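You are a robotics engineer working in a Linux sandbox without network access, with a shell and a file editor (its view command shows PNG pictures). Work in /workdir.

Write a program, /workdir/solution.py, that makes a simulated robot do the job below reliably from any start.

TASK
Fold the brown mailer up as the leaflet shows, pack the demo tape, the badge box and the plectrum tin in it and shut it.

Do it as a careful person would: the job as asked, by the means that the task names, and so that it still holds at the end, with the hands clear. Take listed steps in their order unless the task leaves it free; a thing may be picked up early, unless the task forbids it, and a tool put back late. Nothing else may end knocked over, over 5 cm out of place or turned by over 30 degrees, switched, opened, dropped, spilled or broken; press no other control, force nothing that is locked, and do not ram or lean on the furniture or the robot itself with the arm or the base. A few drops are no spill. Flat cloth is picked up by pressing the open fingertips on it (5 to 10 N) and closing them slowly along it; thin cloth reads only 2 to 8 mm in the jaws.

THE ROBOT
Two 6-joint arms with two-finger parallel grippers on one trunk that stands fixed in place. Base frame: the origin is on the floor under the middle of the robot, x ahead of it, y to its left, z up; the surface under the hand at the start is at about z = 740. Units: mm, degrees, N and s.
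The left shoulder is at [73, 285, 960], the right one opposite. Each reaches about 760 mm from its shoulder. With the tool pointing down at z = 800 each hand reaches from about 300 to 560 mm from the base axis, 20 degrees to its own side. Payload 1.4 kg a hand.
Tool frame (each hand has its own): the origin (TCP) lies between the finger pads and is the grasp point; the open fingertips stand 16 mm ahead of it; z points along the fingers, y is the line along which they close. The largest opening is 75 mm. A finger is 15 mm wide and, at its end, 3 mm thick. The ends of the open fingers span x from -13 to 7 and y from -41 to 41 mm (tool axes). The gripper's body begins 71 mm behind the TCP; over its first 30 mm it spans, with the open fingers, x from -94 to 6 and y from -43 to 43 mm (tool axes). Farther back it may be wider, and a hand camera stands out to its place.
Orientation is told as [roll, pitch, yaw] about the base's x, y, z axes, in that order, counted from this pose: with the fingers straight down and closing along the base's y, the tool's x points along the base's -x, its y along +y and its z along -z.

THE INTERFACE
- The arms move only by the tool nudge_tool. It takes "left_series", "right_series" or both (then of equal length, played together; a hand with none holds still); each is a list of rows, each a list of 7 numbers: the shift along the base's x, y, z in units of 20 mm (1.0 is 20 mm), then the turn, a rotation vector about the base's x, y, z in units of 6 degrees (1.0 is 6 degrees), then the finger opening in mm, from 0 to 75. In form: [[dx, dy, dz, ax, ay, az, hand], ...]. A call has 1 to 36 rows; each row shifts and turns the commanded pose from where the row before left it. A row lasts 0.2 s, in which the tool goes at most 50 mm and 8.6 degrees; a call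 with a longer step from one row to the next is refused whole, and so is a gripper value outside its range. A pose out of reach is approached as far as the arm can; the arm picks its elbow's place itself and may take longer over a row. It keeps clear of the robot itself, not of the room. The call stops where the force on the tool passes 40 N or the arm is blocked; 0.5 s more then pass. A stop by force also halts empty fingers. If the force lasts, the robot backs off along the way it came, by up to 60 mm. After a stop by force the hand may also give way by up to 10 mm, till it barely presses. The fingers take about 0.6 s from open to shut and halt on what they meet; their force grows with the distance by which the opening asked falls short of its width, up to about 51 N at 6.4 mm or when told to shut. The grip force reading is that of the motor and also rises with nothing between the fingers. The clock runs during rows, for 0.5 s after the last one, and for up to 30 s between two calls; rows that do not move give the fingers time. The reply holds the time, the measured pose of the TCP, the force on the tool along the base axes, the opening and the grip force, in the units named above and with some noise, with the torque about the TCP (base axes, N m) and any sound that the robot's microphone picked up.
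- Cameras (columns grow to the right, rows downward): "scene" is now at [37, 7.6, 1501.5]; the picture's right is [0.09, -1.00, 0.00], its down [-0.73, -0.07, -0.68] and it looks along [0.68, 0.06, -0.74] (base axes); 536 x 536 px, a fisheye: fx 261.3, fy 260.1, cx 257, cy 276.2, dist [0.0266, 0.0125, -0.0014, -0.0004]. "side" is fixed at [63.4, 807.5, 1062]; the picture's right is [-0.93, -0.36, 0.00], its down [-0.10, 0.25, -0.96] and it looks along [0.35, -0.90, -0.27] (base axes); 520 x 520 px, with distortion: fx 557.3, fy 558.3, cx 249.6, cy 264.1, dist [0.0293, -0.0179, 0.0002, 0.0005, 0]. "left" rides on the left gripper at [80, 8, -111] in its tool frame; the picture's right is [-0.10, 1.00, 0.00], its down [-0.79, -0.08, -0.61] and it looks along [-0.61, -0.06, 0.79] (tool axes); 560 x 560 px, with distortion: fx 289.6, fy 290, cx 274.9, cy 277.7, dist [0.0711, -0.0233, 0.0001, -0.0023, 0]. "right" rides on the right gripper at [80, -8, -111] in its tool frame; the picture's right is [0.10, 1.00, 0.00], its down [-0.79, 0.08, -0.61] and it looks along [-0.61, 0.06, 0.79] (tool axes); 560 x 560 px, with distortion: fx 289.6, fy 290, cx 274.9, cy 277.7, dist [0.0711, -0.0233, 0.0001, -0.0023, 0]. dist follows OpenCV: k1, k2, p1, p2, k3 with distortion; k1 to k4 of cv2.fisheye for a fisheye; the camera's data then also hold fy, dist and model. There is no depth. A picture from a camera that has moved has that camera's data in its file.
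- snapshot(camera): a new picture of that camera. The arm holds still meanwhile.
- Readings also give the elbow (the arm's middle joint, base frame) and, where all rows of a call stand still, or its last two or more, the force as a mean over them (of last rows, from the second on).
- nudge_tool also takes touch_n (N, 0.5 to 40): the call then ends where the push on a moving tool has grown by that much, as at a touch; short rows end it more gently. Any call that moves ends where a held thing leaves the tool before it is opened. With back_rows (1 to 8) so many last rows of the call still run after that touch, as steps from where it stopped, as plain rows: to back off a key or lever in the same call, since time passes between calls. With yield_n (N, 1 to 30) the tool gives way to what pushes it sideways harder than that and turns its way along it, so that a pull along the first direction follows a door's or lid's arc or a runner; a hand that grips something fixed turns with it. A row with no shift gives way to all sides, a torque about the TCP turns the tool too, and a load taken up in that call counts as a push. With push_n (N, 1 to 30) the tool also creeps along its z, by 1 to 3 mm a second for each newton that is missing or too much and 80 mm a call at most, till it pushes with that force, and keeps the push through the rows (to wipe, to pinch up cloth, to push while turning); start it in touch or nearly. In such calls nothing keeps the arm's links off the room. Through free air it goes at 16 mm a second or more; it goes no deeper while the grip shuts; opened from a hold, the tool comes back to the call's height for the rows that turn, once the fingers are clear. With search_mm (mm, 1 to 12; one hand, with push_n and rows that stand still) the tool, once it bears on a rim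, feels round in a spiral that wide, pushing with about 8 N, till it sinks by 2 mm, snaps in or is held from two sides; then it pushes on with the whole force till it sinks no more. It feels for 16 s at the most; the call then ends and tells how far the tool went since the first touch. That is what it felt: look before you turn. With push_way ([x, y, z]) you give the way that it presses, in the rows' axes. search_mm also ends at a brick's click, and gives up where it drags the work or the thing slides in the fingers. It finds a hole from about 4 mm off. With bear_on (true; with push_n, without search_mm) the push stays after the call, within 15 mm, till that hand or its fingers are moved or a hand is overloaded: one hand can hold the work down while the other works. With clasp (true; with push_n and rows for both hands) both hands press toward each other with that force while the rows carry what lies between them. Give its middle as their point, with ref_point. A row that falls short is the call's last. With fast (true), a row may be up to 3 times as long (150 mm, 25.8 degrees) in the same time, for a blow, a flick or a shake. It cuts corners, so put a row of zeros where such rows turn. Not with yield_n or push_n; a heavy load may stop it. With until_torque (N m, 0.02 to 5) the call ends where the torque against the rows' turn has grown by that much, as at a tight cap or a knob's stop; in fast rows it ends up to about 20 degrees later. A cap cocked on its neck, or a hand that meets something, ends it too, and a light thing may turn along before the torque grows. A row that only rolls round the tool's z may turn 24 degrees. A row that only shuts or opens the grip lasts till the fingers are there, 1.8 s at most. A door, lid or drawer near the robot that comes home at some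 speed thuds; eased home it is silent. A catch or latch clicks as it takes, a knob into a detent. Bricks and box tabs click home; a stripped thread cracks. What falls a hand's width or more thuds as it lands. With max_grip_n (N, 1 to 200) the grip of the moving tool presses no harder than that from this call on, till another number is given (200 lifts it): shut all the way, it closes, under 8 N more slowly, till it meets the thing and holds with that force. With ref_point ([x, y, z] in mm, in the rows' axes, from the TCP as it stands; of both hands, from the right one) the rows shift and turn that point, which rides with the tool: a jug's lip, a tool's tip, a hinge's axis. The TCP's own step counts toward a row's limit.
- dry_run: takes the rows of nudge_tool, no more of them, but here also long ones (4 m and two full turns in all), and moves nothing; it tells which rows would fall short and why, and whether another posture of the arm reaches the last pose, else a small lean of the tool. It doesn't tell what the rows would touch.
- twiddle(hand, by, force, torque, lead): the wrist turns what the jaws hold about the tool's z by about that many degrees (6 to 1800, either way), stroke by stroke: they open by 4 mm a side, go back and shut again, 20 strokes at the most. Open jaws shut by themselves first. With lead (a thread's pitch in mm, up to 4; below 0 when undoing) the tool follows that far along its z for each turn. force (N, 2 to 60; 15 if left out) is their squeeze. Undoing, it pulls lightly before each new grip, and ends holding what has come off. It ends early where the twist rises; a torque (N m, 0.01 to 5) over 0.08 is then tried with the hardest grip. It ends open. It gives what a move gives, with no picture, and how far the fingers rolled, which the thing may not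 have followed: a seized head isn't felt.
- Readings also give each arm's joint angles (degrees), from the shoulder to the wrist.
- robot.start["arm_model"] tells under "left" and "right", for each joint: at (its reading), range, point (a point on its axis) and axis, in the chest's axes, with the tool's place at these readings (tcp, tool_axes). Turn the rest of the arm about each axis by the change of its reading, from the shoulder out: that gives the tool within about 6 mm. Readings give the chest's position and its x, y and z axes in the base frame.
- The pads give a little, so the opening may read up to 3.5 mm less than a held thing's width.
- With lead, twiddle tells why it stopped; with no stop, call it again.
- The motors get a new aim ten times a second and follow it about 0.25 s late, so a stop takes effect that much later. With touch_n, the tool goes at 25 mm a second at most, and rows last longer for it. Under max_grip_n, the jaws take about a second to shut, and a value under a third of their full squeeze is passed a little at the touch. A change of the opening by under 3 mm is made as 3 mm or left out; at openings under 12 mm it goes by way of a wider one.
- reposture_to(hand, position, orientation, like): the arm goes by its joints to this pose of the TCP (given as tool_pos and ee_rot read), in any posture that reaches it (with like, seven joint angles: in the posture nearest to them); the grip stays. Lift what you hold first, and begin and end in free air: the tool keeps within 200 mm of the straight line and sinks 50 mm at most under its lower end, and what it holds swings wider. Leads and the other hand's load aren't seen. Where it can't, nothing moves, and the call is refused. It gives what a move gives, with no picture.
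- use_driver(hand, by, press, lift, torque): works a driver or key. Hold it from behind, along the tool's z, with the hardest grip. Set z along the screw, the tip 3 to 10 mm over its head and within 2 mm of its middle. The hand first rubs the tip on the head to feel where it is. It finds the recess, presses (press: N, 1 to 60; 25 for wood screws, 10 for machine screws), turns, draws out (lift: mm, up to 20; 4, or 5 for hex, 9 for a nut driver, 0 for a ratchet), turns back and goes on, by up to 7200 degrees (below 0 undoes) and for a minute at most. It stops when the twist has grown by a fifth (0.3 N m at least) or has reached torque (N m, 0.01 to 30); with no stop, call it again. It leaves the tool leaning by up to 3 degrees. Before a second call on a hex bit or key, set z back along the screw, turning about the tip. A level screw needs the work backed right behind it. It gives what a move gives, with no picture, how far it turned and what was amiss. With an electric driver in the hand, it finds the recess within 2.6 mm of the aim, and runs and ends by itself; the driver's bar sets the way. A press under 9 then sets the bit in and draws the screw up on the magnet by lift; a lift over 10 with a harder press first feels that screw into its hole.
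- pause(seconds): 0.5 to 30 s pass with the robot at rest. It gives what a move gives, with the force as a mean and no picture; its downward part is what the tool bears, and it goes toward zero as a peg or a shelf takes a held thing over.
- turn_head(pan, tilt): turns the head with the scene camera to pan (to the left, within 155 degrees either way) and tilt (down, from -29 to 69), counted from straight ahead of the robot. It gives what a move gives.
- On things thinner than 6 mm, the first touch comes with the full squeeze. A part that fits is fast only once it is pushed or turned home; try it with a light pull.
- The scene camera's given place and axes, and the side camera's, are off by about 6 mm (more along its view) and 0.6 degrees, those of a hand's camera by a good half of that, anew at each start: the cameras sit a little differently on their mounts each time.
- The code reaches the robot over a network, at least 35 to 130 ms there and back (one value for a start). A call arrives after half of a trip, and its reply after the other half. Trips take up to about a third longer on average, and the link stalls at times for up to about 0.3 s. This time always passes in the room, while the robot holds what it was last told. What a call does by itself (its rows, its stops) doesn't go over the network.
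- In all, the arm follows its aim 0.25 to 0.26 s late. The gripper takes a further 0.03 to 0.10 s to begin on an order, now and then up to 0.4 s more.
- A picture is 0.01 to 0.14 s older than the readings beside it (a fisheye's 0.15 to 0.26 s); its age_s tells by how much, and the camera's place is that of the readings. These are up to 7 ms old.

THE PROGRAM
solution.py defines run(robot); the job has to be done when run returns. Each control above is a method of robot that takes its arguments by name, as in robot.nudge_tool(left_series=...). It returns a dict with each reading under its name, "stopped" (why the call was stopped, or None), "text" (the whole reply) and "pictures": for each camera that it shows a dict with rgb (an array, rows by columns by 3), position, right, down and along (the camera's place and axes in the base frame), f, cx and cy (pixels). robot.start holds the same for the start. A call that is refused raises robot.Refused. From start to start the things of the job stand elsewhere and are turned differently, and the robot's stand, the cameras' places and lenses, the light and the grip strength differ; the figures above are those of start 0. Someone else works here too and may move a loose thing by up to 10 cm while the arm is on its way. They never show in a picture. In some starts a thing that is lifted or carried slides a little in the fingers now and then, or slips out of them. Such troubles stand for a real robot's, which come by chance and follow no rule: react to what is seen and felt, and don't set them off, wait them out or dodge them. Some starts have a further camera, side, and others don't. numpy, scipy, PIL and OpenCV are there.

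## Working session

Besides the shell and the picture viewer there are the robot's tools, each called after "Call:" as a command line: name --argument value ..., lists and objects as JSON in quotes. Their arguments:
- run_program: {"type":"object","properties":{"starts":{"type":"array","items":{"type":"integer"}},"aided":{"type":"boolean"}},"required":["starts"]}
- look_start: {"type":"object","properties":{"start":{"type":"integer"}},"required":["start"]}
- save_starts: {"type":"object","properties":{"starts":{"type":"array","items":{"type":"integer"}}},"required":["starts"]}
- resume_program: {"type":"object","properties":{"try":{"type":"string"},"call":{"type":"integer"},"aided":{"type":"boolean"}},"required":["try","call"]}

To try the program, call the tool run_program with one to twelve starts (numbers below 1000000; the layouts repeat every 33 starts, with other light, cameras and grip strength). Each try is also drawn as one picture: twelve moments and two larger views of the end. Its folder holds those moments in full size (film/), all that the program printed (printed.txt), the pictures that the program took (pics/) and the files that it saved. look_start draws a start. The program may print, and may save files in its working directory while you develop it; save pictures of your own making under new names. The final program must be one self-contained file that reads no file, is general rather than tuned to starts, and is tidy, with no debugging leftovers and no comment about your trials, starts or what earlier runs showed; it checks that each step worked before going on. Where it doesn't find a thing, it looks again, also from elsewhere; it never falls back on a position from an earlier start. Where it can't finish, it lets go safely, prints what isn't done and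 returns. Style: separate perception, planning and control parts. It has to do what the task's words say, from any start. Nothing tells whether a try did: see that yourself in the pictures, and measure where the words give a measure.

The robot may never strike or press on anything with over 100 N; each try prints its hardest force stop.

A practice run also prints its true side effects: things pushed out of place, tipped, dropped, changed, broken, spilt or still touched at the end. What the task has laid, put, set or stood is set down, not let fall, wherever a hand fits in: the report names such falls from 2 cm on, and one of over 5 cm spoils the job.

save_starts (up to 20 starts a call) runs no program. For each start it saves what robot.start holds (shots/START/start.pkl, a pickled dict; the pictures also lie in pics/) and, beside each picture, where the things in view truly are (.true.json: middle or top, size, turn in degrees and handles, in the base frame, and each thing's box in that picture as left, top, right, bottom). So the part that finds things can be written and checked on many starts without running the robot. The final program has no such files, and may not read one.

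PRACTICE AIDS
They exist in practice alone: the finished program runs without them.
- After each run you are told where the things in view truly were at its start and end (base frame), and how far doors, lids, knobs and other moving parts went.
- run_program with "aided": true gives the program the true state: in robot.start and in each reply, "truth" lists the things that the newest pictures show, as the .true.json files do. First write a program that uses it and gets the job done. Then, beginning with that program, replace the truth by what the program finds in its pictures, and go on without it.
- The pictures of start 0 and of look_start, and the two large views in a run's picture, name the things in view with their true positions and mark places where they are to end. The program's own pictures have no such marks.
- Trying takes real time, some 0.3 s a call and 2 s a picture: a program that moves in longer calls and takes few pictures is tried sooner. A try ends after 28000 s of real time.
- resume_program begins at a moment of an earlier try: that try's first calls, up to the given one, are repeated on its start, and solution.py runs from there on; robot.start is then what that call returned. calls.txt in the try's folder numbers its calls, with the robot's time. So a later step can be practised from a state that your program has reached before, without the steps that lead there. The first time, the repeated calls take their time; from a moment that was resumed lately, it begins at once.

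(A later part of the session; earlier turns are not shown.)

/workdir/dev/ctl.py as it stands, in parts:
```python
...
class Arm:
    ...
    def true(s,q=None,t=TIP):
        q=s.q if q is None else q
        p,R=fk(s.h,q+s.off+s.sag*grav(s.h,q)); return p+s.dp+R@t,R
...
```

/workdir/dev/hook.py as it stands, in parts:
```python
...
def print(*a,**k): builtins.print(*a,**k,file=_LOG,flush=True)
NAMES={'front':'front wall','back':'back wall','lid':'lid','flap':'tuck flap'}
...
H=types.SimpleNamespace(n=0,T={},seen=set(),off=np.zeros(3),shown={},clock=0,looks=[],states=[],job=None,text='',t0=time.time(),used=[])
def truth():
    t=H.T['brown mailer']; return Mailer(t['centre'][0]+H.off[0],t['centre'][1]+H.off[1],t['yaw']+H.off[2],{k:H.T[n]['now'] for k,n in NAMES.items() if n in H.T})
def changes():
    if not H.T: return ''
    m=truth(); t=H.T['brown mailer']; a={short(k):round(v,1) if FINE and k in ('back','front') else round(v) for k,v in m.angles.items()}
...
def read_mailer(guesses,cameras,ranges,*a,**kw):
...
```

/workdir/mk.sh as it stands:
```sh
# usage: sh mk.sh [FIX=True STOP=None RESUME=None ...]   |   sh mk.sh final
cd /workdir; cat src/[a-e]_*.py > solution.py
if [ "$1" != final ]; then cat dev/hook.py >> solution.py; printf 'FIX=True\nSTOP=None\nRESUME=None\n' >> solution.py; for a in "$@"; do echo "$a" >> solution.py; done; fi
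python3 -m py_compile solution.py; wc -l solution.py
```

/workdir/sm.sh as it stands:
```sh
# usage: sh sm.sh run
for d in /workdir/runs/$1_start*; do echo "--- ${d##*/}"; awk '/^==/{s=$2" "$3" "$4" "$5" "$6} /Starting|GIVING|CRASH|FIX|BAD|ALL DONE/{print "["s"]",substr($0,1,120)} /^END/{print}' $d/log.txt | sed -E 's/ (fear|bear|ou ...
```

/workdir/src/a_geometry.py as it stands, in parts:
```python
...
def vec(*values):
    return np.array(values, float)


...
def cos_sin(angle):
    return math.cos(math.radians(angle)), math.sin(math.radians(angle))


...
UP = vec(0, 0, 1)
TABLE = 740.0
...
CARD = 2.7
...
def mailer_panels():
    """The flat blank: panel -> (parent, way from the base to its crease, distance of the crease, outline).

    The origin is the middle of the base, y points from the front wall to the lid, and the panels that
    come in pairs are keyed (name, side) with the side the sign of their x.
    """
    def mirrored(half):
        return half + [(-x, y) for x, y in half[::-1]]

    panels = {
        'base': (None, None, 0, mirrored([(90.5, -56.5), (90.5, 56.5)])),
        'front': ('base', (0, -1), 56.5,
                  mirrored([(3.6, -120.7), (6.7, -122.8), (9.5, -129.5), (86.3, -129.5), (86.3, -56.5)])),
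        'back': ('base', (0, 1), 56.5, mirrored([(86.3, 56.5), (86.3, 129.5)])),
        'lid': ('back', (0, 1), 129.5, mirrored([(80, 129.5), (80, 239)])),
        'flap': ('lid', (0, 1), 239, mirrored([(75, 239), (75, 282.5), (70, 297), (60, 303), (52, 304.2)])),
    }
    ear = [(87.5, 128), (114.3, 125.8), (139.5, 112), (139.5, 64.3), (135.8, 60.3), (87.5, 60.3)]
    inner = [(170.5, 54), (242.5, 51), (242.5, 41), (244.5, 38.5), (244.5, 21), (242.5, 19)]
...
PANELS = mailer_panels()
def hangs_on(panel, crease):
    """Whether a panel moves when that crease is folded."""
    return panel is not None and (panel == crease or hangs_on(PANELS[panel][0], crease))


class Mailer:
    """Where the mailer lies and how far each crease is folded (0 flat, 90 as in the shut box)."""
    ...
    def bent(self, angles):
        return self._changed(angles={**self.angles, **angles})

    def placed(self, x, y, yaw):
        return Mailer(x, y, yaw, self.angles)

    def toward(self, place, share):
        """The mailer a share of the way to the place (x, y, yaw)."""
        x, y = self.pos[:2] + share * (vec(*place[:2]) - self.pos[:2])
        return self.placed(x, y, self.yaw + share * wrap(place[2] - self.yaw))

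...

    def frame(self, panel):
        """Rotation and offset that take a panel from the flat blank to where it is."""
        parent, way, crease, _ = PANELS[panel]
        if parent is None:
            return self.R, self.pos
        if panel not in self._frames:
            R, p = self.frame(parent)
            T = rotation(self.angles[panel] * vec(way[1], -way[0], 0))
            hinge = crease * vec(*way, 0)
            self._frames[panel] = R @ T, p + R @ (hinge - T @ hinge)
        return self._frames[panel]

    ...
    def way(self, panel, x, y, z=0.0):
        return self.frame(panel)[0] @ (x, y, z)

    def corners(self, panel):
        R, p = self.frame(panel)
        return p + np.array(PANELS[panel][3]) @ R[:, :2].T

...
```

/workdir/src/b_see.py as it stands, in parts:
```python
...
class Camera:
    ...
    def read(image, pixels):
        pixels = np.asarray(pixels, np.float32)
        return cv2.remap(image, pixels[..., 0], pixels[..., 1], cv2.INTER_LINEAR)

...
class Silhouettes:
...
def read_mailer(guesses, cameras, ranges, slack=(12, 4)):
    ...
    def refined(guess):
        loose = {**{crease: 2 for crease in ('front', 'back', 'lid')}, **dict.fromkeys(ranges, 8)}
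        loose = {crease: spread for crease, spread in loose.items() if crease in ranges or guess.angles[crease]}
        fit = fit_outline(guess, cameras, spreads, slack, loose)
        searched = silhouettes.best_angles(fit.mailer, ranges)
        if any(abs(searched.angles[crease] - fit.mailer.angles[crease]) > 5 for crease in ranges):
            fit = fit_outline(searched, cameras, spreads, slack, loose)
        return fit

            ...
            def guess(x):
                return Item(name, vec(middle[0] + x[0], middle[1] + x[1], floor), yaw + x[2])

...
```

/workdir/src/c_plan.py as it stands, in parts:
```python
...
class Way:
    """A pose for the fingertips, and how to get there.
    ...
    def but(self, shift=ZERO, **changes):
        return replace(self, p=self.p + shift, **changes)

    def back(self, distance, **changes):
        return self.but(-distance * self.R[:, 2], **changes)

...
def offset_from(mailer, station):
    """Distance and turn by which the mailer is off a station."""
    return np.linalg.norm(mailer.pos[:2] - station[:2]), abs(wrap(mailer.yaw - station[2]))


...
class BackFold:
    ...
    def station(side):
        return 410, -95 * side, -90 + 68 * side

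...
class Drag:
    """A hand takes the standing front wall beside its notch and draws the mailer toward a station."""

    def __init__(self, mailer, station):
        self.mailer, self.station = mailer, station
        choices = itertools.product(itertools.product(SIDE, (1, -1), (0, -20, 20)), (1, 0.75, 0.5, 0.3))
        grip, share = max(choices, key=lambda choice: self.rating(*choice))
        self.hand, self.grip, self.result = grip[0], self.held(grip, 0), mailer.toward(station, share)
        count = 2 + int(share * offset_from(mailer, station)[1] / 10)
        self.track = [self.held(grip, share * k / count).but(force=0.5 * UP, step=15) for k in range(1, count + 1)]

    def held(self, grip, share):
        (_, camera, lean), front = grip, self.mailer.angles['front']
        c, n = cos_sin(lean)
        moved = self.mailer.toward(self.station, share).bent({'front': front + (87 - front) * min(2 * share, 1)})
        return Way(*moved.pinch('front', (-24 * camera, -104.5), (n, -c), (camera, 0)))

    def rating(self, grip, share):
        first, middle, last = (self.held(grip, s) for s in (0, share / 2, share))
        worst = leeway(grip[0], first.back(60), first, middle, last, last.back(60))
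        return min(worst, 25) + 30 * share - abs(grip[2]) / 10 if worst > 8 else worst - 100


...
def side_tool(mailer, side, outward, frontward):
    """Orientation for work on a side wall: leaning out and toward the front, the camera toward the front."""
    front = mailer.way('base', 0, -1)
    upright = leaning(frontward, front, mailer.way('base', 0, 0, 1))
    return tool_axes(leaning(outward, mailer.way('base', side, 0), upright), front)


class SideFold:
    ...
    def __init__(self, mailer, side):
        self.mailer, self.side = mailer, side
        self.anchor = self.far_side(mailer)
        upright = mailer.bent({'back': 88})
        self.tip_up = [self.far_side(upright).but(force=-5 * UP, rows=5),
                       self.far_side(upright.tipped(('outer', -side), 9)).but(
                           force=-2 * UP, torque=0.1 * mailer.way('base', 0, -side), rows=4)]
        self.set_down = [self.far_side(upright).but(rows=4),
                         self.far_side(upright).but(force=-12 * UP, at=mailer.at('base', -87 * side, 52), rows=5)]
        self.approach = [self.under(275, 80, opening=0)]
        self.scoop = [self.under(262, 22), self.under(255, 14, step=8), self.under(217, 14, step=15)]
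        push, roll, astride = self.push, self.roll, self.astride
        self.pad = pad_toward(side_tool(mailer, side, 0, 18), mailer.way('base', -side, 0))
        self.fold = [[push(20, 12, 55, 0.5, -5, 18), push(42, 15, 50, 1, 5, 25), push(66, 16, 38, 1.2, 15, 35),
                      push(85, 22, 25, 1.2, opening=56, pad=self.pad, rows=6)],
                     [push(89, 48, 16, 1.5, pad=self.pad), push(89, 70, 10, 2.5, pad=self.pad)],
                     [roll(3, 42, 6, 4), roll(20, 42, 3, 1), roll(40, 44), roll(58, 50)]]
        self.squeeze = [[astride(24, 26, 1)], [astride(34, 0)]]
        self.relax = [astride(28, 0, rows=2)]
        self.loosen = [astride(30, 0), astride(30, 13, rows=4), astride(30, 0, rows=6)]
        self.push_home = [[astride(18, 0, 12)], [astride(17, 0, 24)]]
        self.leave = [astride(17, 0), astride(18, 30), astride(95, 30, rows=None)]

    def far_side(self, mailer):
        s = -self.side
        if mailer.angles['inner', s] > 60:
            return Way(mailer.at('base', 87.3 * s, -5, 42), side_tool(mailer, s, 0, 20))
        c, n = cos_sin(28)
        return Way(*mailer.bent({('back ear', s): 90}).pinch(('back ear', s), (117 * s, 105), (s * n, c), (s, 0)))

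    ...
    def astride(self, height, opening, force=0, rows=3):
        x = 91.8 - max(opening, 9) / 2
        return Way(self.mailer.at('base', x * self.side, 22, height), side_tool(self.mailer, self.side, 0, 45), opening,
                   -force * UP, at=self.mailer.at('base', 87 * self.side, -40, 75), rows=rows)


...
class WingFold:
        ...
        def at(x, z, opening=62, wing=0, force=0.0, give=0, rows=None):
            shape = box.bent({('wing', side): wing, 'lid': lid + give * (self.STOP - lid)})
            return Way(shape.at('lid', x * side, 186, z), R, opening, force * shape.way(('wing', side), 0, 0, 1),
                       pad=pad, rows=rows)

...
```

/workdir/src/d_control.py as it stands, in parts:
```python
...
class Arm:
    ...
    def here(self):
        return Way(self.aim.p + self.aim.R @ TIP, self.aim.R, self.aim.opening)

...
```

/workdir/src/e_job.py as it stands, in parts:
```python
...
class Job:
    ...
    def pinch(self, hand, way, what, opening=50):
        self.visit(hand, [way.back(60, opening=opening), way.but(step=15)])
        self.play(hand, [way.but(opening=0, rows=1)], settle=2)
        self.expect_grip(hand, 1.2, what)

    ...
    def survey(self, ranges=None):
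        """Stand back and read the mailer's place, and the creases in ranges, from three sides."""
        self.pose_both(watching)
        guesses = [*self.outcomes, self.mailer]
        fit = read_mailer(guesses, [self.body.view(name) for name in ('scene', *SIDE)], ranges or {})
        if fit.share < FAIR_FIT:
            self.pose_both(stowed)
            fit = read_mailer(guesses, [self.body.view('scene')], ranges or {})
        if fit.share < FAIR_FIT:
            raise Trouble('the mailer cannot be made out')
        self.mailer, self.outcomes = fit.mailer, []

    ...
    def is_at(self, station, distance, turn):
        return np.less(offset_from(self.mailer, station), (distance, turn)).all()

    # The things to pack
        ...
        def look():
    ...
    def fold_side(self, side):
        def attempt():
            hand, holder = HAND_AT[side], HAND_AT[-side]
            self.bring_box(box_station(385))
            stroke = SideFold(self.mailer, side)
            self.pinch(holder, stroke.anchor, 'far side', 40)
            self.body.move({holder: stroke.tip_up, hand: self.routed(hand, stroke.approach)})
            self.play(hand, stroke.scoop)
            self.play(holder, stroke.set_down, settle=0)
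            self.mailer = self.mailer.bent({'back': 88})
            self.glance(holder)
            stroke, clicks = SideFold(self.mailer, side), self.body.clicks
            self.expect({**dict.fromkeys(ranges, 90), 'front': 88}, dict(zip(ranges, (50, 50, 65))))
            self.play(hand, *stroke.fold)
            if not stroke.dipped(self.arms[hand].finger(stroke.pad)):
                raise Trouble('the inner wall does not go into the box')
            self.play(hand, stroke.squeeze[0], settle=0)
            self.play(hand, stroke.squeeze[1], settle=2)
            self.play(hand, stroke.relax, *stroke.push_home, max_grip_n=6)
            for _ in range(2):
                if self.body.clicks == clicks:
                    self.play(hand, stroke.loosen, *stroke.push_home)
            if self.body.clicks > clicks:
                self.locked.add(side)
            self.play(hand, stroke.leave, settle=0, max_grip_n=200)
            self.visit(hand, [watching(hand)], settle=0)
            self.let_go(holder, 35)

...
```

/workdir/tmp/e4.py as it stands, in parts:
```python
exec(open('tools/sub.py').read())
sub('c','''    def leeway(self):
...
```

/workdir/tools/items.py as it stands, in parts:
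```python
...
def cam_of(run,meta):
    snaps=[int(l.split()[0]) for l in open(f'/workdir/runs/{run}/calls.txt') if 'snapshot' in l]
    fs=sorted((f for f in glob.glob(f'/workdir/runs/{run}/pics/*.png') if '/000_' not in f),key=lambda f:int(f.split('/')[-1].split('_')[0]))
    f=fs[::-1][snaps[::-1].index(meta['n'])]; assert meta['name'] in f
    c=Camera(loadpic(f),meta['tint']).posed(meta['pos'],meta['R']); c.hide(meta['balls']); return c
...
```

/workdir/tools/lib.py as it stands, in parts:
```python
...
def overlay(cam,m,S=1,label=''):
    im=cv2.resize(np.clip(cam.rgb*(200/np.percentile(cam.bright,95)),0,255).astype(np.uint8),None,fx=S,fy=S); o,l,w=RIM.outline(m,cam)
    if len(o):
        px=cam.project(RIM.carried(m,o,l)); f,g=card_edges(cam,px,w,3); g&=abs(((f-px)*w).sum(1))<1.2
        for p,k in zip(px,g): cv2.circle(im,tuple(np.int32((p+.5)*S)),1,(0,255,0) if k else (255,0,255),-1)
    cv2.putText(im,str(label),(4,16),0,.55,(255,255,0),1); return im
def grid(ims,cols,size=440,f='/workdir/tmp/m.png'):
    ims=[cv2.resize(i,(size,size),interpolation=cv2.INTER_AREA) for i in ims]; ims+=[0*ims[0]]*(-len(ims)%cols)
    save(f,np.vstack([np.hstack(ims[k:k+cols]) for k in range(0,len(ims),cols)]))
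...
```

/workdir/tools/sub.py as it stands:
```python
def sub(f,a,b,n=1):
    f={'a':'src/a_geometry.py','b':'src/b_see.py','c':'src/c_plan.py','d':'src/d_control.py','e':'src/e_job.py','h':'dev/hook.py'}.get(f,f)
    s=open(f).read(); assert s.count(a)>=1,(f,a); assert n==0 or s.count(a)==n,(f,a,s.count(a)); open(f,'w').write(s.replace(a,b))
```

```bash
cd /workdir; grep -h '^END' runs/079_*/log.txt runs/08[56]_*/log.txt | sed -E 's/ (fear|bear|outer)[+-]=90//g' | cut -c1-250; cat tools/fake.py | head -50; python3 - <<'E'
import json,glob
f=sorted(glob.glob('/workdir/shots/0/pics/*scene*.true.json'))[0]
for t in json.load(open(f))['things'][:30] if isinstance(json.load(open(f)),dict) else json.load(open(f))[:8]: print(t)
E
```

```text
END front=90 back=91 lid=89 flap=90 top+=89 inner+=90 wing+=98 top-=93 inner-=86 wing-=92 @=424,-2,-90 dem=453,-1,778,-90 bad=409,-32,752,0 ple=411,26,751,0 sim 850 real 1333
END front=89 back=90 lid=89 flap=90 top+=87 inner+=92 wing+=95 top-=88 inner-=91 wing-=90 @=421,-6,-90 dem=451,-6,778,-90 bad=406,-38,752,180 ple=407,22,751,0 sim 978 real 1484
END @=260,15,-89 dem=422,324,775,-79 bad=454,-234,749,-63 ple=213,-385,748,77 sim 113 real 178
END front=90 back=91 lid=89 flap=90 top+=88 inner+=91 wing+=94 top-=93 inner-=86 wing-=99 @=419,-2,-90 dem=449,2,778,-91 bad=407,-33,752,-1 ple=407,26,751,-1 sim 974 real 1492
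END front=89 back=90 lid=89 flap=91 top+=88 inner+=91 wing+=99 top-=88 inner-=92 wing-=90 @=424,9,-90 dem=452,8,778,-91 bad=410,-20,752,179 ple=410,36,751,0 sim 927 real 1368
END @=441,135,-141 dem=455,471,775,-65 bad=336,-470,749,180 ple=454,-472,748,180 sim 698 real 837
END @=454,118,-149 dem=335,469,775,-45 bad=534,-473,749,0 ple=412,-475,748,0 sim 577 real 759
END front=90 back=91 lid=6 flap=-1 top+=89 inner+=91 wing+=-1 top-=89 inner-=90 wing-=9 @=429,-6,-90 dem=459,-5,778,-90 bad=412,-39,752,0 ple=411,17,751,0 sim 843 real 1239
END front=90 back=89 lid=-5 flap=-1 top+=89 inner+=91 wing+=100 top-=88 inner-=91 wing-=92 @=430,1,-90 dem=460,3,778,-90 bad=413,-33,752,0 ple=411,24,751,-1 sim 817 real 243
END front=75 back=62 lid=-46 fear+=78 bear+=86 top+=-1 wing+=-1 fear-=88 bear-=86 wing-=-1 @=372,-8,-92 T30 dem=331,465,775,-45 bad=524,-476,749,0 ple=407,-473,748,0 sim 887 real 2125
END front=89 back=90 lid=89 flap=91 top+=88 inner+=91 wing+=99 top-=91 inner-=89 wing-=91 @=425,5,-89 dem=454,8,778,-89 bad=409,-27,752,1 ple=413,33,751,1 sim 988 real 2343
END front=89 back=90 lid=89 flap=90 top+=89 inner+=90 wing+=100 top-=93 inner-=87 wing-=90 @=426,2,-90 dem=454,4,778,-90 bad=412,-27,752,0 ple=411,30,751,0 sim 974 real 2441
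END front=89 back=91 lid=89 flap=91 top+=88 inner+=91 wing+=100 top-=88 inner-=92 wing-=92 @=426,0,-90 dem=455,2,778,-90 bad=412,-30,752,179 ple=412,27,751,179 sim 1087 real 2522
END front=88 back=78 lid=-46 fear+=88 bear+=88 outer+=1 top+=1 inner+=1 wing+=-1 fear-=87 bear-=85 outer-=52 top-=50 inner-=60 wing-=-1 @=298,119,-90 T45 dem=335,469,775,-45 bad=534,-473,749,-1 ple=411,-475,748,0 sim 519 real 1470
END front=90 back=91 lid=89 flap=90 top+=88 inner+=92 wing+=99 top-=89 inner-=91 wing-=97 @=420,-4,-89 dem=449,-3,778,-89 bad=408,-33,752,1 ple=407,28,751,-179 sim 967 real 2314
exec(open('/workdir/tools/lib.py').read())
import inspect,collections
def truth_of(k):
    T={}
    for f in glob.glob(f'/workdir/shots/{k}/pics/*.true.json'):
        j=json.load(open(f)); T.update({t['name']:t for t in (j if isinstance(j,list) else j['things'])})
    return T
def where():
    return '/'.join('%s:%d'%(f.function,f.lineno) for f in inspect.stack(0)[::-1] if f.filename.endswith('e_job.py') and f.function not in ('achieve','play','visit','routed','run','<lambda>','<dictcomp>','achieve_fold','prepared_attempt'))
NOTES=collections.OrderedDict()
def note(kind,v):
    k=(kind,where().split('/',1)[0].split(':')[0],where().split('/')[-1]); NOTES[k]=min(NOTES.get(k,1e9),v)
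class Fake:
    class Refused(Exception): pass
    def __init__(s,k):
        s.start=pickle.load(open(f'/workdir/shots/{k}/start.pkl','rb')); s.pose={h:pose_of(s.start,h) for h in SIDE}; s.w=dict.fromkeys(SIDE,75); s.t=0; s.n=0
    def reply(s):
        r=dict(stopped=None,text='click'); s.n+=1
        for h,(p,R) in s.pose.items():
            r[h+'_tool_pos']=p; r[h+'_ee_rot']=Rotation.from_matrix(R@TOOL_DOWN.T).as_euler('xyz',degrees=True); r[h+'_width']=s.w[h] if s.w[h]>0 else 60
        return r
    def nudge_tool(s,**k):
        for h in SIDE:
            rows=k.get(h+'_series',[]); assert len(rows)<=36
            for r in rows:
                r=np.array(r); assert np.linalg.norm(r[:3])<=2.5 and np.linalg.norm(r[3:6])*6<=8.6
                p,R=s.pose[h]; s.pose[h]=p,R=p+20*r[:3],rotation(6*r[3:6])@R; s.w[h]=r[6]
                m=leeway(h,Way(p+R@TIP,R))
                if m<2: note('leeway '+h,m)
        g=(cdist(*(B[:,:3] for B in [arm_balls(h,inverse(h,*s.pose[h],True),s.w[h]) for h in SIDE]))-arm_balls('left',np.zeros(6),0)[:,3][None]-arm_balls('left',np.zeros(6),0)[:,3][:,None]).min()
        if g<10: note('arms',g)
        s.t+=.6+.2*max(len(k.get(h+'_series',[])) for h in SIDE); return s.reply()
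    def pause(s,seconds): s.t+=seconds; return s.reply()
    def turn_head(s,**k): return s.reply()
_route=Room.route
def route(self,hand,start,end):
    path=_route(self,hand,start,end); r=self.risk(hand,[start,*path],max(start.opening,end.opening or 0))
    if r>5: note('risk '+hand,-r)
    return path
Room.route=route
def fake_run(k,verbose=False,jitter=0,upto=99):
    global find_item,seen_in_box
    T=truth_of(k); robot=Fake(k); job=Job(robot); t=T['brown mailer']; job.mailer=Mailer(*t['centre'][:2],t['yaw']); rng=np.random.default_rng(k)
    for n in SIZES:
        if n not in T: print(k,'no truth for',n); T[n]=dict(centre=(400,-500+100*(n==TIN)) if n!=TAPE else (400,400),yaw=-50)
    job.items={n:Item(n,vec(*T[n]['centre'][:2],TABLE),T[n]['yaw']) for n in SIZES}
    def survey(ranges=None):
        job.pose_both(watching); m=(job.outcomes or [job.mailer])[0]
        if job.outcomes: m=m.placed(*(m.pos[:2]+jitter*rng.uniform(-10,10,2)),m.yaw+jitter*rng.uniform(-3,3))
        job.mailer=m; job.outcomes=[]
{'name': 'brown mailer', 'centre': [351.0, -104.0, 741.0], 'size': [181.0, 113.0, 3.0], 'yaw': -109.0, 'tilt': 0, 'foot_top_z': [740.0, 743.0], 'box': [266, 346, 334, 397]}
{'name': 'demo tape', 'centre': [315.0, 322.0, 775.0], 'size': [110.0, 17.0, 70.0], 'yaw': -53.0, 'tilt': 0, 'foot_top_z': [740.0, 810.0], 'box': [150, 347, 181, 376]}
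{'name': 'brown mailer inside', 'top': [354.0, -105.0, 743.0], 'size': [137.0, 86.0], 'yaw': -109.0}
{'name': 'badge box', 'centre': [414.0, -403.0, 749.0], 'size': [58.0, 50.0, 18.0], 'yaw': -108.0, 'tilt': 0, 'foot_top_z': [740.0, 758.0], 'box': [379, 342, 397, 361]}
{'name': 'plectrum tin', 'centre': [431.0, -503.0, 748.0], 'size': [62.0, 42.0, 17.0], 'yaw': -37.0, 'tilt': 0, 'foot_top_z': [740.0, 757.0]}
{'name': 'brown mailer left front ear', 'centre': [300.0, 32.0, 741.0], 'handles': [[310.0, 49.0, 741.0]], 'moves': 'turns', 'axis': [0.95, -0.32, 0.0], 'pivot': [290.0, 9.0, 741.0], 'now': -0.0, 'shut_open': [90.0, 0.0], 'box': [245, 373, 268, 394]}
{'name': 'brown mailer front wall', 'centre': [263.0, -74.0, 741.0], 'moves': 'turns', 'axis': [0.32, 0.95, 0.0], 'pivot': [297.0, -86.0, 741.0], 'now': 0.0, 'shut_open': [90.0, 0.0], 'box': [258, 373, 324, 419]}
{'name': 'brown mailer left outer wall', 'centre': [392.0, 17.0, 741.0], 'moves': 'turns', 'axis': [0.95, -0.32, 0.0], 'pivot': [380.0, -18.0, 741.0], 'now': -0.0, 'shut_open': [90.0, 0.0], 'box': [245, 348, 275, 374]}
{'name': 'brown mailer left wall top', 'centre': [405.0, 54.0, 741.0], 'moves': 'turns', 'axis': [0.95, -0.32, 0.0], 'pivot': [404.0, 51.0, 741.0], 'now': 0.0, 'shut_open': [90.0, 0.0]}
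{'name': 'brown mailer right inner wall', 'centre': [284.0, -299.0, 741.0], 'handles': [[274.0, -326.0, 741.0]], 'moves': 'turns', 'axis': [-0.95, 0.32, 0.0], 'pivot': [295.0, -265.0, 741.0], 'now': 0.0, 'shut_open': [90.0, 0.0], 'box': [347, 369, 378, 410]}
{'name': 'brown mailer right wall top', 'centre': [296.0, -262.0, 741.0], 'moves': 'turns', 'axis': [-0.95, 0.32, 0.0], 'pivot': [297.0, -259.0, 741.0], 'now': 0.0, 'shut_open': [90.0, 0.0], 'box': [346, 371, 357, 402]}
{'name': 'brown mailer left inner wall', 'centre': [417.0, 92.0, 741.0], 'handles': [[427.0, 118.0, 741.0]], 'moves': 'turns', 'axis': [0.95, -0.32, 0.0], 'pivot': [406.0, 58.0, 741.0], 'now': 0.0, 'shut_open': [90.0, 0.0], 'box': [224, 346, 250, 364]}
{'name': 'brown mailer right outer wall', 'centre': [309.0, -224.0, 741.0], 'moves': 'turns', 'axis': [-0.95, 0.32, 0.0], 'pivot': [321.0, -190.0, 741.0], 'now': -0.0, 'shut_open': [90.0, 0.0], 'box': [323, 361, 355, 405]}
{'name': 'brown mailer right front ear', 'centre': [227.0, -181.0, 741.0], 'handles': [[225.0, -200.0, 741.0]], 'moves': 'turns', 'axis': [-0.95, 0.32, 0.0], 'pivot': [234.0, -156.0, 741.0], 'now': -0.0, 'shut_open': [90.0, 0.0], 'box': [315, 394, 339, 418]}
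{'name': 'brown mailer right back ear', 'centre': [401.0, -240.0, 741.0], 'handles': [[391.0, -257.0, 741.0]], 'moves': 'turns', 'axis': [-0.95, 0.32, 0.0], 'pivot': [411.0, -217.0, 741.0], 'now': 0.0, 'shut_open': [90.0, 0.0], 'box': [332, 344, 351, 367]}
{'name': 'brown mailer left back ear', 'centre': [474.0, -27.0, 741.0], 'handles': [[476.0, -8.0, 741.0]], 'moves': 'turns', 'axis': [0.95, -0.32, 0.0], 'pivot': [468.0, -52.0, 741.0], 'now': 0.0, 'shut_open': [90.0, 0.0]}
```

```bash
cd /workdir; cat tools/lib.py; ls tools; sed -n 50,80p tools/fake.py
```

```text
import glob,pickle,json,time,sys
for f_ in sorted(glob.glob('/workdir/src/[a-e]_*.py')): exec(compile(open(f_).read(),f_,'exec'))
np.set_printoptions(precision=2,suppress=True,linewidth=200)
def loadpic(f):
    d=json.load(open(f[:-4]+'.json')); d['rgb']=cv2.imread(f)[:,:,::-1].copy(); return d
def save(f,im): cv2.imwrite(f,np.ascontiguousarray(np.clip(im,0,255).astype(np.uint8)[:,:,::-1]))
def overlay(cam,m,S=1,label=''):
    im=cv2.resize(np.clip(cam.rgb*(200/np.percentile(cam.bright,95)),0,255).astype(np.uint8),None,fx=S,fy=S); o,l,w=RIM.outline(m,cam)
    if len(o):
        px=cam.project(RIM.carried(m,o,l)); f,g=card_edges(cam,px,w,3); g&=abs(((f-px)*w).sum(1))<1.2
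        for p,k in zip(px,g): cv2.circle(im,tuple(np.int32((p+.5)*S)),1,(0,255,0) if k else (255,0,255),-1)
    cv2.putText(im,str(label),(4,16),0,.55,(255,255,0),1); return im
def grid(ims,cols,size=440,f='/workdir/tmp/m.png'):
    ims=[cv2.resize(i,(size,size),interpolation=cv2.INTER_AREA) for i in ims]; ims+=[0*ims[0]]*(-len(ims)%cols)
    save(f,np.vstack([np.hstack(ims[k:k+cols]) for k in range(0,len(ims),cols)]))
def pose_of(r,h): return vec(*r[h+'_tool_pos']), Rotation.from_euler('xyz',r[h+'_ee_rot'],degrees=True).as_matrix()@TOOL_DOWN
chk.py
common.py
fake.py
items.py
items2.py
kin0.py
lib.py
mont.py
ortho.py
rolls.py
sub.py
summ.py
        job.mailer=m; job.outcomes=[]
    job.survey=survey; job.glance=lambda *a:None; job.body.view=lambda n:None
    find_item=lambda cam,name,near=None:job.items[name]; seen_in_box=lambda *a:True
    job.pose_both(stowed); t0=time.time()
    for name,step in job.steps()[1:upto]:
        try: step()
        except Trouble as e: print(k,'GAVE UP',name,e); break
        if verbose: print(name,round(robot.t),robot.n,round(time.time()-t0,1))
    return job,robot
if __name__=='__main__':
    for k in map(int,sys.argv[2:]):
        job,robot=fake_run(k,len(sys.argv)==3,0,int(sys.argv[1])); print('start',k,round(robot.t),*[f'\n   {a} {v:.0f}' for a,v in NOTES.items()]); NOTES.clear()
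```

```bash
cd /workdir; cat > tmp/e.py <<'E'
exec(open('tools/sub.py').read())
# tilt as the base's own crease
sub('a','''    come in pairs are keyed (name, side) with the side the sign of their x.
''','''    come in pairs are keyed (name, side) with the side the sign of their x. The base hinges on the table at its
    back edge: a negative angle there means that the weight of the open lid has tipped the mailer back.
''')
sub('a',"'base': (None, None, 0, mirrored","'base': (None, (0, 1), 56.5, mirrored")
sub('a','''        if parent is None:
            return self.R, self.pos
        if panel not in self._frames:
            R, p = self.frame(parent)
''','''        if panel not in self._frames:
            R, p = self.frame(parent) if parent else (self.R, self.pos)
''')
sub('b',"""        loose = {**{crease: 2 for crease in ('front', 'back', 'lid')}, **dict.fromkeys(ranges, 8)}
        loose = {crease: spread for crease, spread in loose.items() if crease in ranges or guess.angles[crease]}
""","""        loose = {**{crease: 2 for crease in ('front', 'back', 'lid')}, **dict.fromkeys(('base', *ranges), 8)}
        loose = {crease: spread for crease, spread in loose.items() if crease in ranges or guess.angles[crease]}
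""")
E
python3 tmp/e.py; grep -n "hangs_on" src/*.py; cat > tools/looks.py <<'E'
exec(open('/workdir/tools/lib.py').read())
def cams_of(d,look):
    out=[]
    for m in look['cams']:
        fs=sorted(glob.glob(f"{d}/pics/*_{m['name']}.png"),key=lambda f:np.linalg.norm(vec(*json.load(open(f[:-4]+'.json'))['position'])-m['pos']))
        yield m,fs
E
ls runs/086_start14/pics | sed -n '60,110p' | tr '\n' ' '; sed -n 1,40p tools/items.py
```

```text
src/a_geometry.py:222:def hangs_on(panel, crease):
src/a_geometry.py:224:    return panel is not None and (panel == crease or hangs_on(PANELS[panel][0], crease))
065_right.png 067_right.json 067_right.png 071_scene.json 071_scene.png 074_scene.json 074_scene.png 076_scene.json 076_scene.png 078_scene.json 078_scene.png 080_right.json 080_right.png 082_right.json 082_right.png 094_scene.json 094_scene.png 096_right.json 096_right.png 098_right.json 098_right.png 110_scene.json 110_scene.png 112_left.json 112_left.png 114_left.json 114_left.png 125_scene.json 125_scene.png 127_scene.json 127_scene.png 128_left.json 128_left.png 129_right.json 129_right.png 135_scene.json 135_scene.png 136_left.json 136_left.png 137_right.json 137_right.png 142_scene.json 142_scene.png 143_right.json 143_right.png 144_left.json 144_left.png 159_scene.json 159_scene.png 160_left.json 160_left.png exec(open('/workdir/tools/lib.py').read())
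def cam_of(run,meta):
    snaps=[int(l.split()[0]) for l in open(f'/workdir/runs/{run}/calls.txt') if 'snapshot' in l]
    fs=sorted((f for f in glob.glob(f'/workdir/runs/{run}/pics/*.png') if '/000_' not in f),key=lambda f:int(f.split('/')[-1].split('_')[0]))
    f=fs[::-1][snaps[::-1].index(meta['n'])]; assert meta['name'] in f
    c=Camera(loadpic(f),meta['tint']).posed(meta['pos'],meta['R']); c.hide(meta['balls']); return c
if __name__=='__main__':
    run=sys.argv[1]; ims=[]
    for L in pickle.load(open(f'/workdir/runs/{run}/looks.pkl','rb')):
        if L['kind']=='item' and L['cams'][0]['n'] in map(int,sys.argv[2:]):
            c=cam_of(run,L['cams'][0]); im=np.clip(c.rgb*(200/np.percentile(c.bright,95)),0,255).astype(np.uint8)
            for b in colour_blobs(c,L['name']): cv2.polylines(im,[np.int32(b)],True,(255,0,255),1)
            print(find_item(c,L['name'],L['near']),L['truth'] and L['truth']['centre']); ims.append(im)
    grid(ims,min(len(ims),3),500)
```

```bash
cd /workdir; rm tools/looks.py; cat > tmp/e.py <<'E'
exec(open('tools/sub.py').read())
sub('a','''def hangs_on(panel, crease):
    """Whether a panel moves when that crease is folded."""
    return panel is not None and (panel == crease or hangs_on(PANELS[panel][0], crease))


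''','')
sub('a','''    def frame(self, panel):
''','''    def fallen_back(self):
        """The mailer tipped back till its open lid lies on the table."""
        for angle in range(-10, -70, -3):
            fallen = self.bent({'base': angle})
            if fallen.corners('flap')[:, 2].min() < TABLE + 6:
                break
        return fallen

    def frame(self, panel):
''')
E
python3 tmp/e.py; cat > tmp/t.py <<'E'
exec(open('/workdir/tools/items.py').read().split("if __name__")[0])
ims=[]
for run,ns in (('086_start14',(223,225,234,236)),('086_start7',(248,250))):
  for L in pickle.load(open(f'/workdir/runs/{run}/looks.pkl','rb')):
    if L['kind']=='survey' and L['cams'][-1]['n'] in ns:
        cams=[cam_of(run,m) for m in L['cams']]; gs=[Mailer(*g) for g in L['guesses']]
        t0=time.time(); fit=read_mailer([*gs,*(g.fallen_back() for g in gs)],cams,L['ranges']); f=fit.mailer; T=Mailer(*L['truth'])
        print(run,L['cams'][-1]['n'],round(fit.share,2),f.pos,round(f.yaw),{k:round(v) for k,v in f.angles.items() if abs(v)>3 and 'ear' not in str(k)},'truth',T.pos,T.yaw,round(T.angles['front']),round(T.angles['back']),round(time.time()-t0,1),gs[0].fallen_back().angles['base'])
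        if len(cams)>1: ims+=[overlay(c,f) for c in fit.cameras]
grid(ims,3,400)
E
python3 tmp/t.py
```

```text
086_start14 223 0.88 [352.4    2.75 741.35] -90 {'base': -37, 'front': 87, 'back': 71, 'lid': -46} truth [364.43   4.28 741.35] -90.0 75 71 1.1 -46
086_start14 225 0.99 [351.67   3.48 741.35] -90 {'base': -37, 'front': 89, 'back': 74, 'lid': -49} truth [364.43   4.28 741.35] -90.0 75 71 0.3 -46
086_start14 234 0.89 [354.64  -0.75 741.35] -92 {'base': -35, 'front': 87, 'back': 68, 'lid': -46} truth [365.43  -0.72 741.35] -92.0 75 67 1.0 -49
086_start14 236 0.99 [354.01  -0.59 741.35] -92 {'base': -35, 'front': 90, 'back': 72, 'lid': -49} truth [365.43  -0.72 741.35] -92.0 75 67 0.3 -49
086_start7 248 0.7 [279.96 117.45 741.35] -89 {'base': -46, 'front': 84, 'back': 79, 'lid': -45, ('outer', -1): 52, ('top', -1): 24, ('inner', -1): 86} truth [296.95 119.49 741.35] -90.0 88 78 3.3 -55
086_start7 250 0.68 [279.67 117.1  741.35] -89 {'base': -46, 'front': 88, 'back': 80, 'lid': -46, ('outer', -1): 54, ('top', -1): 17, ('inner', -1): 93} truth [296.95 119.49 741.35] -90.0 88 78 1.6 -55
```

View /workdir/tmp/m.png

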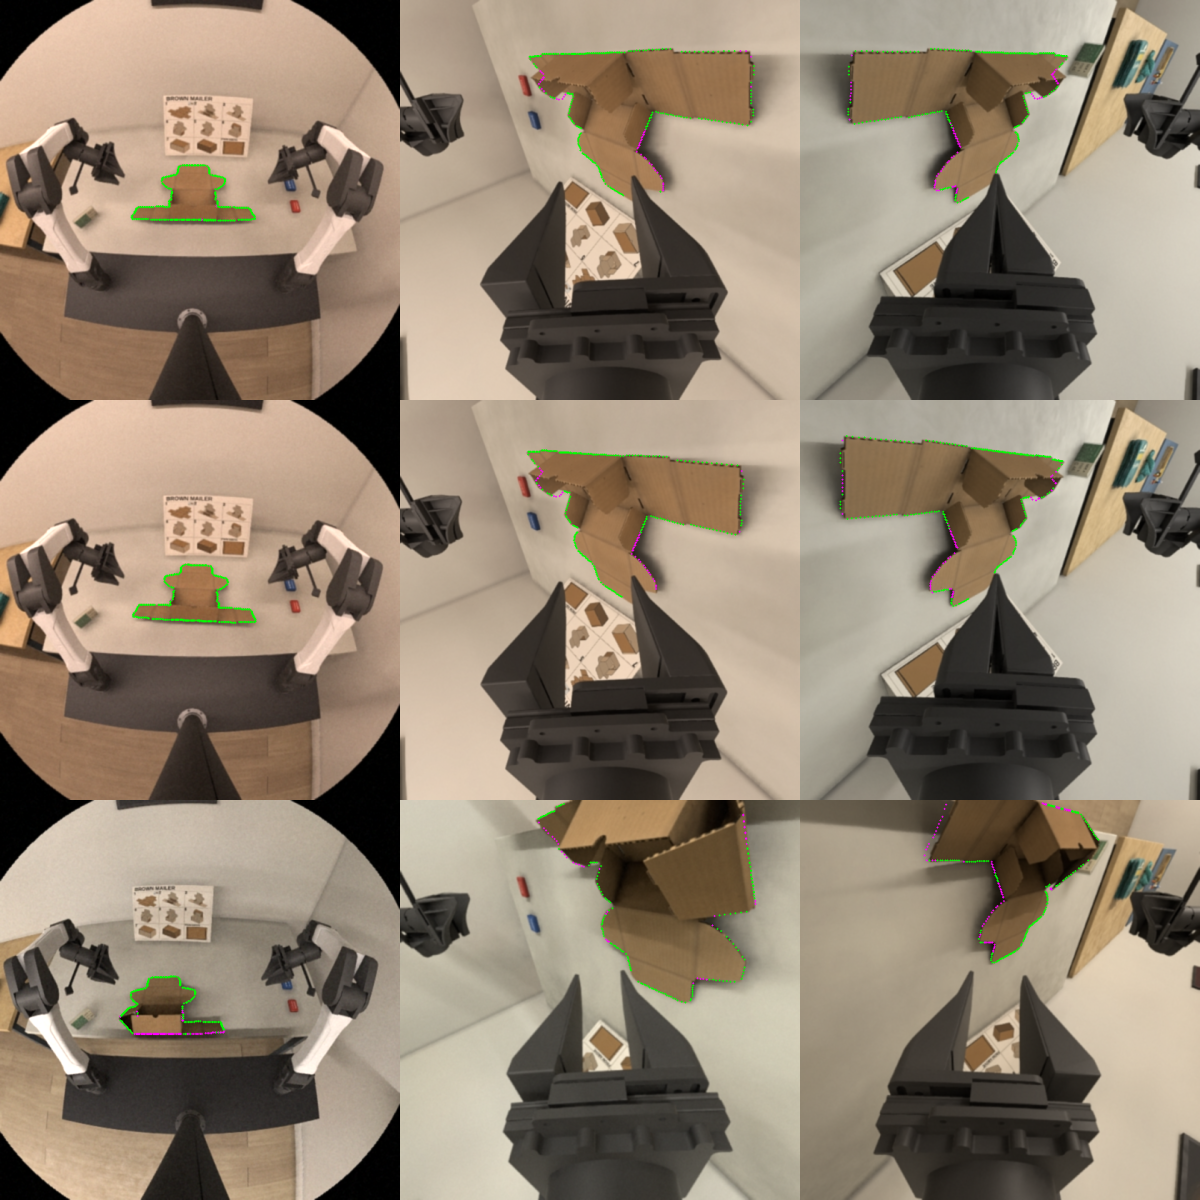

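```bash
cd /workdir; cat > tmp/e.py <<'E'
exec(open('tools/sub.py').read())
sub('c','''    """A hand takes the standing front wall beside its notch and draws the mailer toward a station."""
''','''    """A hand takes the standing front wall beside its notch, stands the mailer flat and draws it toward a station."""
''')
sub('c','''        self.hand, self.grip, self.result = grip[0], self.held(grip, 0), mailer.toward(station, share)
        count = 2 + int(share * offset_from(mailer, station)[1] / 10)
        self.track = [self.held(grip, share * k / count).but(force=0.5 * UP, step=15) for k in range(1, count + 1)]

    def held(self, grip, share):
        (_, camera, lean), front = grip, self.mailer.angles['front']
        c, n = cos_sin(lean)
        moved = self.mailer.toward(self.station, share).bent({'front': front + (87 - front) * min(2 * share, 1)})
        return Way(*moved.pinch('front', (-24 * camera, -104.5), (n, -c), (camera, 0)))
''','''        self.hand, self.grip, self.result = grip[0], self.held(grip, 0), self.moved(share)
        count = 2 + int((share * offset_from(mailer, station)[1] - mailer.angles['base']) / 10)
        self.track = [self.held(grip, share * k / count).but(force=0.5 * UP, step=15) for k in range(1, count + 1)]

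    def moved(self, share):
        rest, angles = max(1 - share / 0.3, 0), self.mailer.angles
        return self.mailer.toward(self.station, share).bent({'base': rest * angles['base'],
                                                             'front': 87 + rest * (angles['front'] - 87)})

    def held(self, grip, share):
        _, camera, lean = grip
        c, n = cos_sin(lean)
        return Way(*self.moved(share).pinch('front', (-24 * camera, -104.5), (n, -c), (camera, 0)))
''')
sub('c','''        self.squeeze = [[astride(24, 26, 1)], [astride(34, 0)]]
        self.relax = [astride(28, 0, rows=2)]
        self.loosen = [astride(30, 0), astride(30, 13, rows=4), astride(30, 0, rows=6)]
''','''        if mailer.angles['top', side] + mailer.angles['inner', side] > 50:
            self.take_curled(mailer.angles['outer', side])
        self.squeeze = [[astride(24, 26, 1)], [astride(34, 0)]]
        afresh = [astride(30, 0), astride(30, 13, rows=4), astride(30, 0, rows=6)]
        self.loosenings = [[astride(28, 0, rows=2)], afresh, afresh]
''')
sub('c','''    def far_side(self, mailer):
''','''    def take_curled(self, outer):
        """A flap that has been rolled and has sprung back is taken between the open fingers and stood up."""
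        def behind(angle, height, gap=0, force=0):
            shape, wall = self.mailer.bent({('outer', self.side): angle}), ('outer', self.side)
            return Way(shape.at(wall, (90.5 + height) * self.side, 22, -CARD / 2 - gap),
                       side_tool(shape, self.side, 90 - angle, 45), 75, force * shape.way(wall, 0, 0, 1),
                       pad=-self.pad, step=10)

        self.tip_up, self.approach, self.scoop = self.tip_up[:1], [behind(outer, 130, 10)], [behind(outer, 64, 10)]
        self.fold = [[behind(angle, 60, 0, 2) for angle in np.linspace(outer, 89, 4)], self.fold[-1][1:]]

    def far_side(self, mailer):
''')
sub('e','''            self.play(hand, stroke.relax, *stroke.push_home, max_grip_n=6)
            for _ in range(2):
                if self.body.clicks == clicks:
                    self.play(hand, stroke.loosen, *stroke.push_home)
            if self.body.clicks > clicks:
                self.locked.add(side)
''','''            for loosening in stroke.loosenings:
                self.play(hand, loosening, *stroke.push_home, max_grip_n=6)
                if self.body.clicks > clicks:
                    self.locked.add(side)
                    break
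''')
sub('e','''        guesses = [*self.outcomes, self.mailer]
''','''        guesses = [guess.bent({'base': 0}) for guess in (*self.outcomes, self.mailer)]
        guesses += [guess.fallen_back() for guess in guesses if guess.angles['back'] > 45]
''')
sub('e','''        return np.less(offset_from(self.mailer, station), (distance, turn)).all()
''','''        return np.less((*offset_from(self.mailer, station), -self.mailer.angles['base']), (distance, turn, 8)).all()
''')
sub('h','''def truth():
    t=H.T['brown mailer']; return Mailer(t['centre'][0]+H.off[0],t['centre'][1]+H.off[1],t['yaw']+H.off[2],{k:H.T[n]['now'] for k,n in NAMES.items() if n in H.T})''','''def truth():
    t=H.T['brown mailer']; m=Mailer(t['centre'][0]+H.off[0],t['centre'][1]+H.off[1],t['yaw']+H.off[2],{k:H.T[n]['now'] for k,n in NAMES.items() if n in H.T})
    if t['tilt']>15: m=m.bent({'base':-t['tilt']}); m=m.placed(*(2*m.pos-m.at('base',0,0))[:2],m.yaw)
    return m''')
E
python3 tmp/e.py; python3 tools/fake.py 99 7 14 2>&1 | tail -30
cat > dev/t_side.py <<'E'
_play=Job.play; CNT=[0]
def play(self,hand,*ph,**o):
    if o.get('max_grip_n')==6:
        CNT[0]+=1
        if CNT[0] in (1,): o['max_grip_n']=200
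        if CNT[0]>2 and 1 not in FAILED: o['max_grip_n']=200; ph=ph[:1] if CNT[0]==3 else ([self.arms[hand].here()],)
        if CNT[0]==5: FAILED.append(1)
    _play(self,hand,*ph,**o)
FAILED=[]; Job.play=play
E
sh mk.sh FIX=False "RESUME='086'" "STOP='pack the badge box'" "$(cat dev/t_side.py)"
```

```text
start 7 769 
   ('leeway left', 'fold_wing', 'attempt:445') 1
start 14 769 
   ('leeway left', 'fold_wing', 'attempt:445') 2
2369 solution.py
```

Call:
resume_program --try "086_start7" --call 223 --aided true

```text
start 7: the program ran to its end; ended at 606 s after 76 calls; force stops 0; side effects: none; picture: runs/091_start7/film.png
truly, at the start (base frame, mm): brown mailer middle [419.0, 142.0, 741.0], turned -132.0 degrees; demo tape middle [341.0, 376.0, 775.0], turned -97.0 degrees; brown mailer inside top [422.0, 139.0, 743.0], turned -132.0 degrees; badge box middle [549.0, -192.0, 749.0], turned 79.0 degrees; plectrum tin middle [415.0, -286.0, 748.0], turned 51.0 degrees; brown mailer front wall middle [350.0, 204.0, 741.0], turned to 0.0 degrees (shut 90.0, open 0.0); brown mailer right inner wall middle [281.0, -12.0, 741.0], turned to 0.0 degrees (shut 90.0, open 0.0); brown mailer right wall top middle [307.0, 17.0, 741.0], turned to 0.0 degrees (shut 90.0, open 0.0); brown mailer right front ear middle [275.0, 119.0, 741.0], turned to -0.0 degrees (shut 90.0, open 0.0); brown mailer right back ear middle [412.0, -3.0, 741.0], turned to 0.0 degrees (shut 90.0, open 0.0); brown mailer left front ear middle [426.0, 287.0, 741.0], turned to -0.0 degrees (shut 90.0, open 0.0); brown mailer right outer wall middle [334.0, 47.0, 741.0], turned to -0.0 degrees (shut 90.0, open 0.0); brown mailer right lid wing middle [484.0, -60.0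, 741.0], turned to 0.0 degrees (shut 90.0, open 0.0); brown mailer left outer wall middle [504.0, 237.0, 741.0], turned to -0.0 degrees (shut 90.0, open 0.0); brown mailer back wall middle [488.0, 80.0, 741.0], turned to -0.0 degrees (shut 90.0, open 0.0); brown mailer left wall top middle [531.0, 266.0, 741.0], turned to 0.0 degrees (shut 90.0, open 0.0)
truly, at the end (base frame, mm): brown mailer middle [378.0, 0.0, 741.0], turned -89.0 degrees; demo tape middle [335.0, 469.0, 775.0], turned -45.0 degrees; brown mailer inside top [382.0, 0.0, 743.0], turned -89.0 degrees; badge box middle [534.0, -473.0, 749.0], turned -1.0 degrees; plectrum tin middle [411.0, -475.0, 748.0], turned 0.0 degrees; brown mailer left lid wing middle [475.0, 108.0, 851.0], turned to -1.2 degrees (shut 90.0, open 0.0); brown mailer right lid wing middle [477.0, -105.0, 851.0], turned to -1.1 degrees (shut 90.0, open 0.0); brown mailer left wall top middle [377.0, 88.0, 815.0], turned to 85.0 degrees (shut 90.0, open 0.0); brown mailer right wall top middle [379.0, -88.0, 815.0], turned to 89.2 degrees (shut 90.0, open 0.0)
truly, parts that move: brown mailer front wall turns from 90 (shut) to 0 (open) degrees: 0 at the start, 0 to 89.1 on the way, 89.1 at the end; brown mailer right inner wall turns from 90 (shut) to 0 (open) degrees: 0 at the start, 0 to 112 on the way, 90.2 at the end; brown mailer right wall top turns from 90 (shut) to 0 (open) degrees: 0 at the start, -0.5 to 99.2 on the way, 89.2 at the end; brown mailer right front ear turns from 90 (shut) to 0 (open) degrees: -0 at the start, -0 to 90 on the way, 89.5 at the end; brown mailer right back ear turns from 90 (shut) to 0 (open) degrees: 0 at the start, 0 to 91.6 on the way, 89.5 at the end; brown mailer left front ear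 turns from 90 (shut) to 0 (open) degrees: -0 at the start, -0 to 90.1 on the way, 89.5 at the end; brown mailer right outer wall turns from 90 (shut) to 0 (open) degrees: -0 at the start, -0 to 90.3 on the way, 89.6 at the end; brown mailer right lid wing turns from 90 (shut) to 0 (open) degrees: 0 at the start, -1.3 to 0 on the way, -1.1 at the end
```

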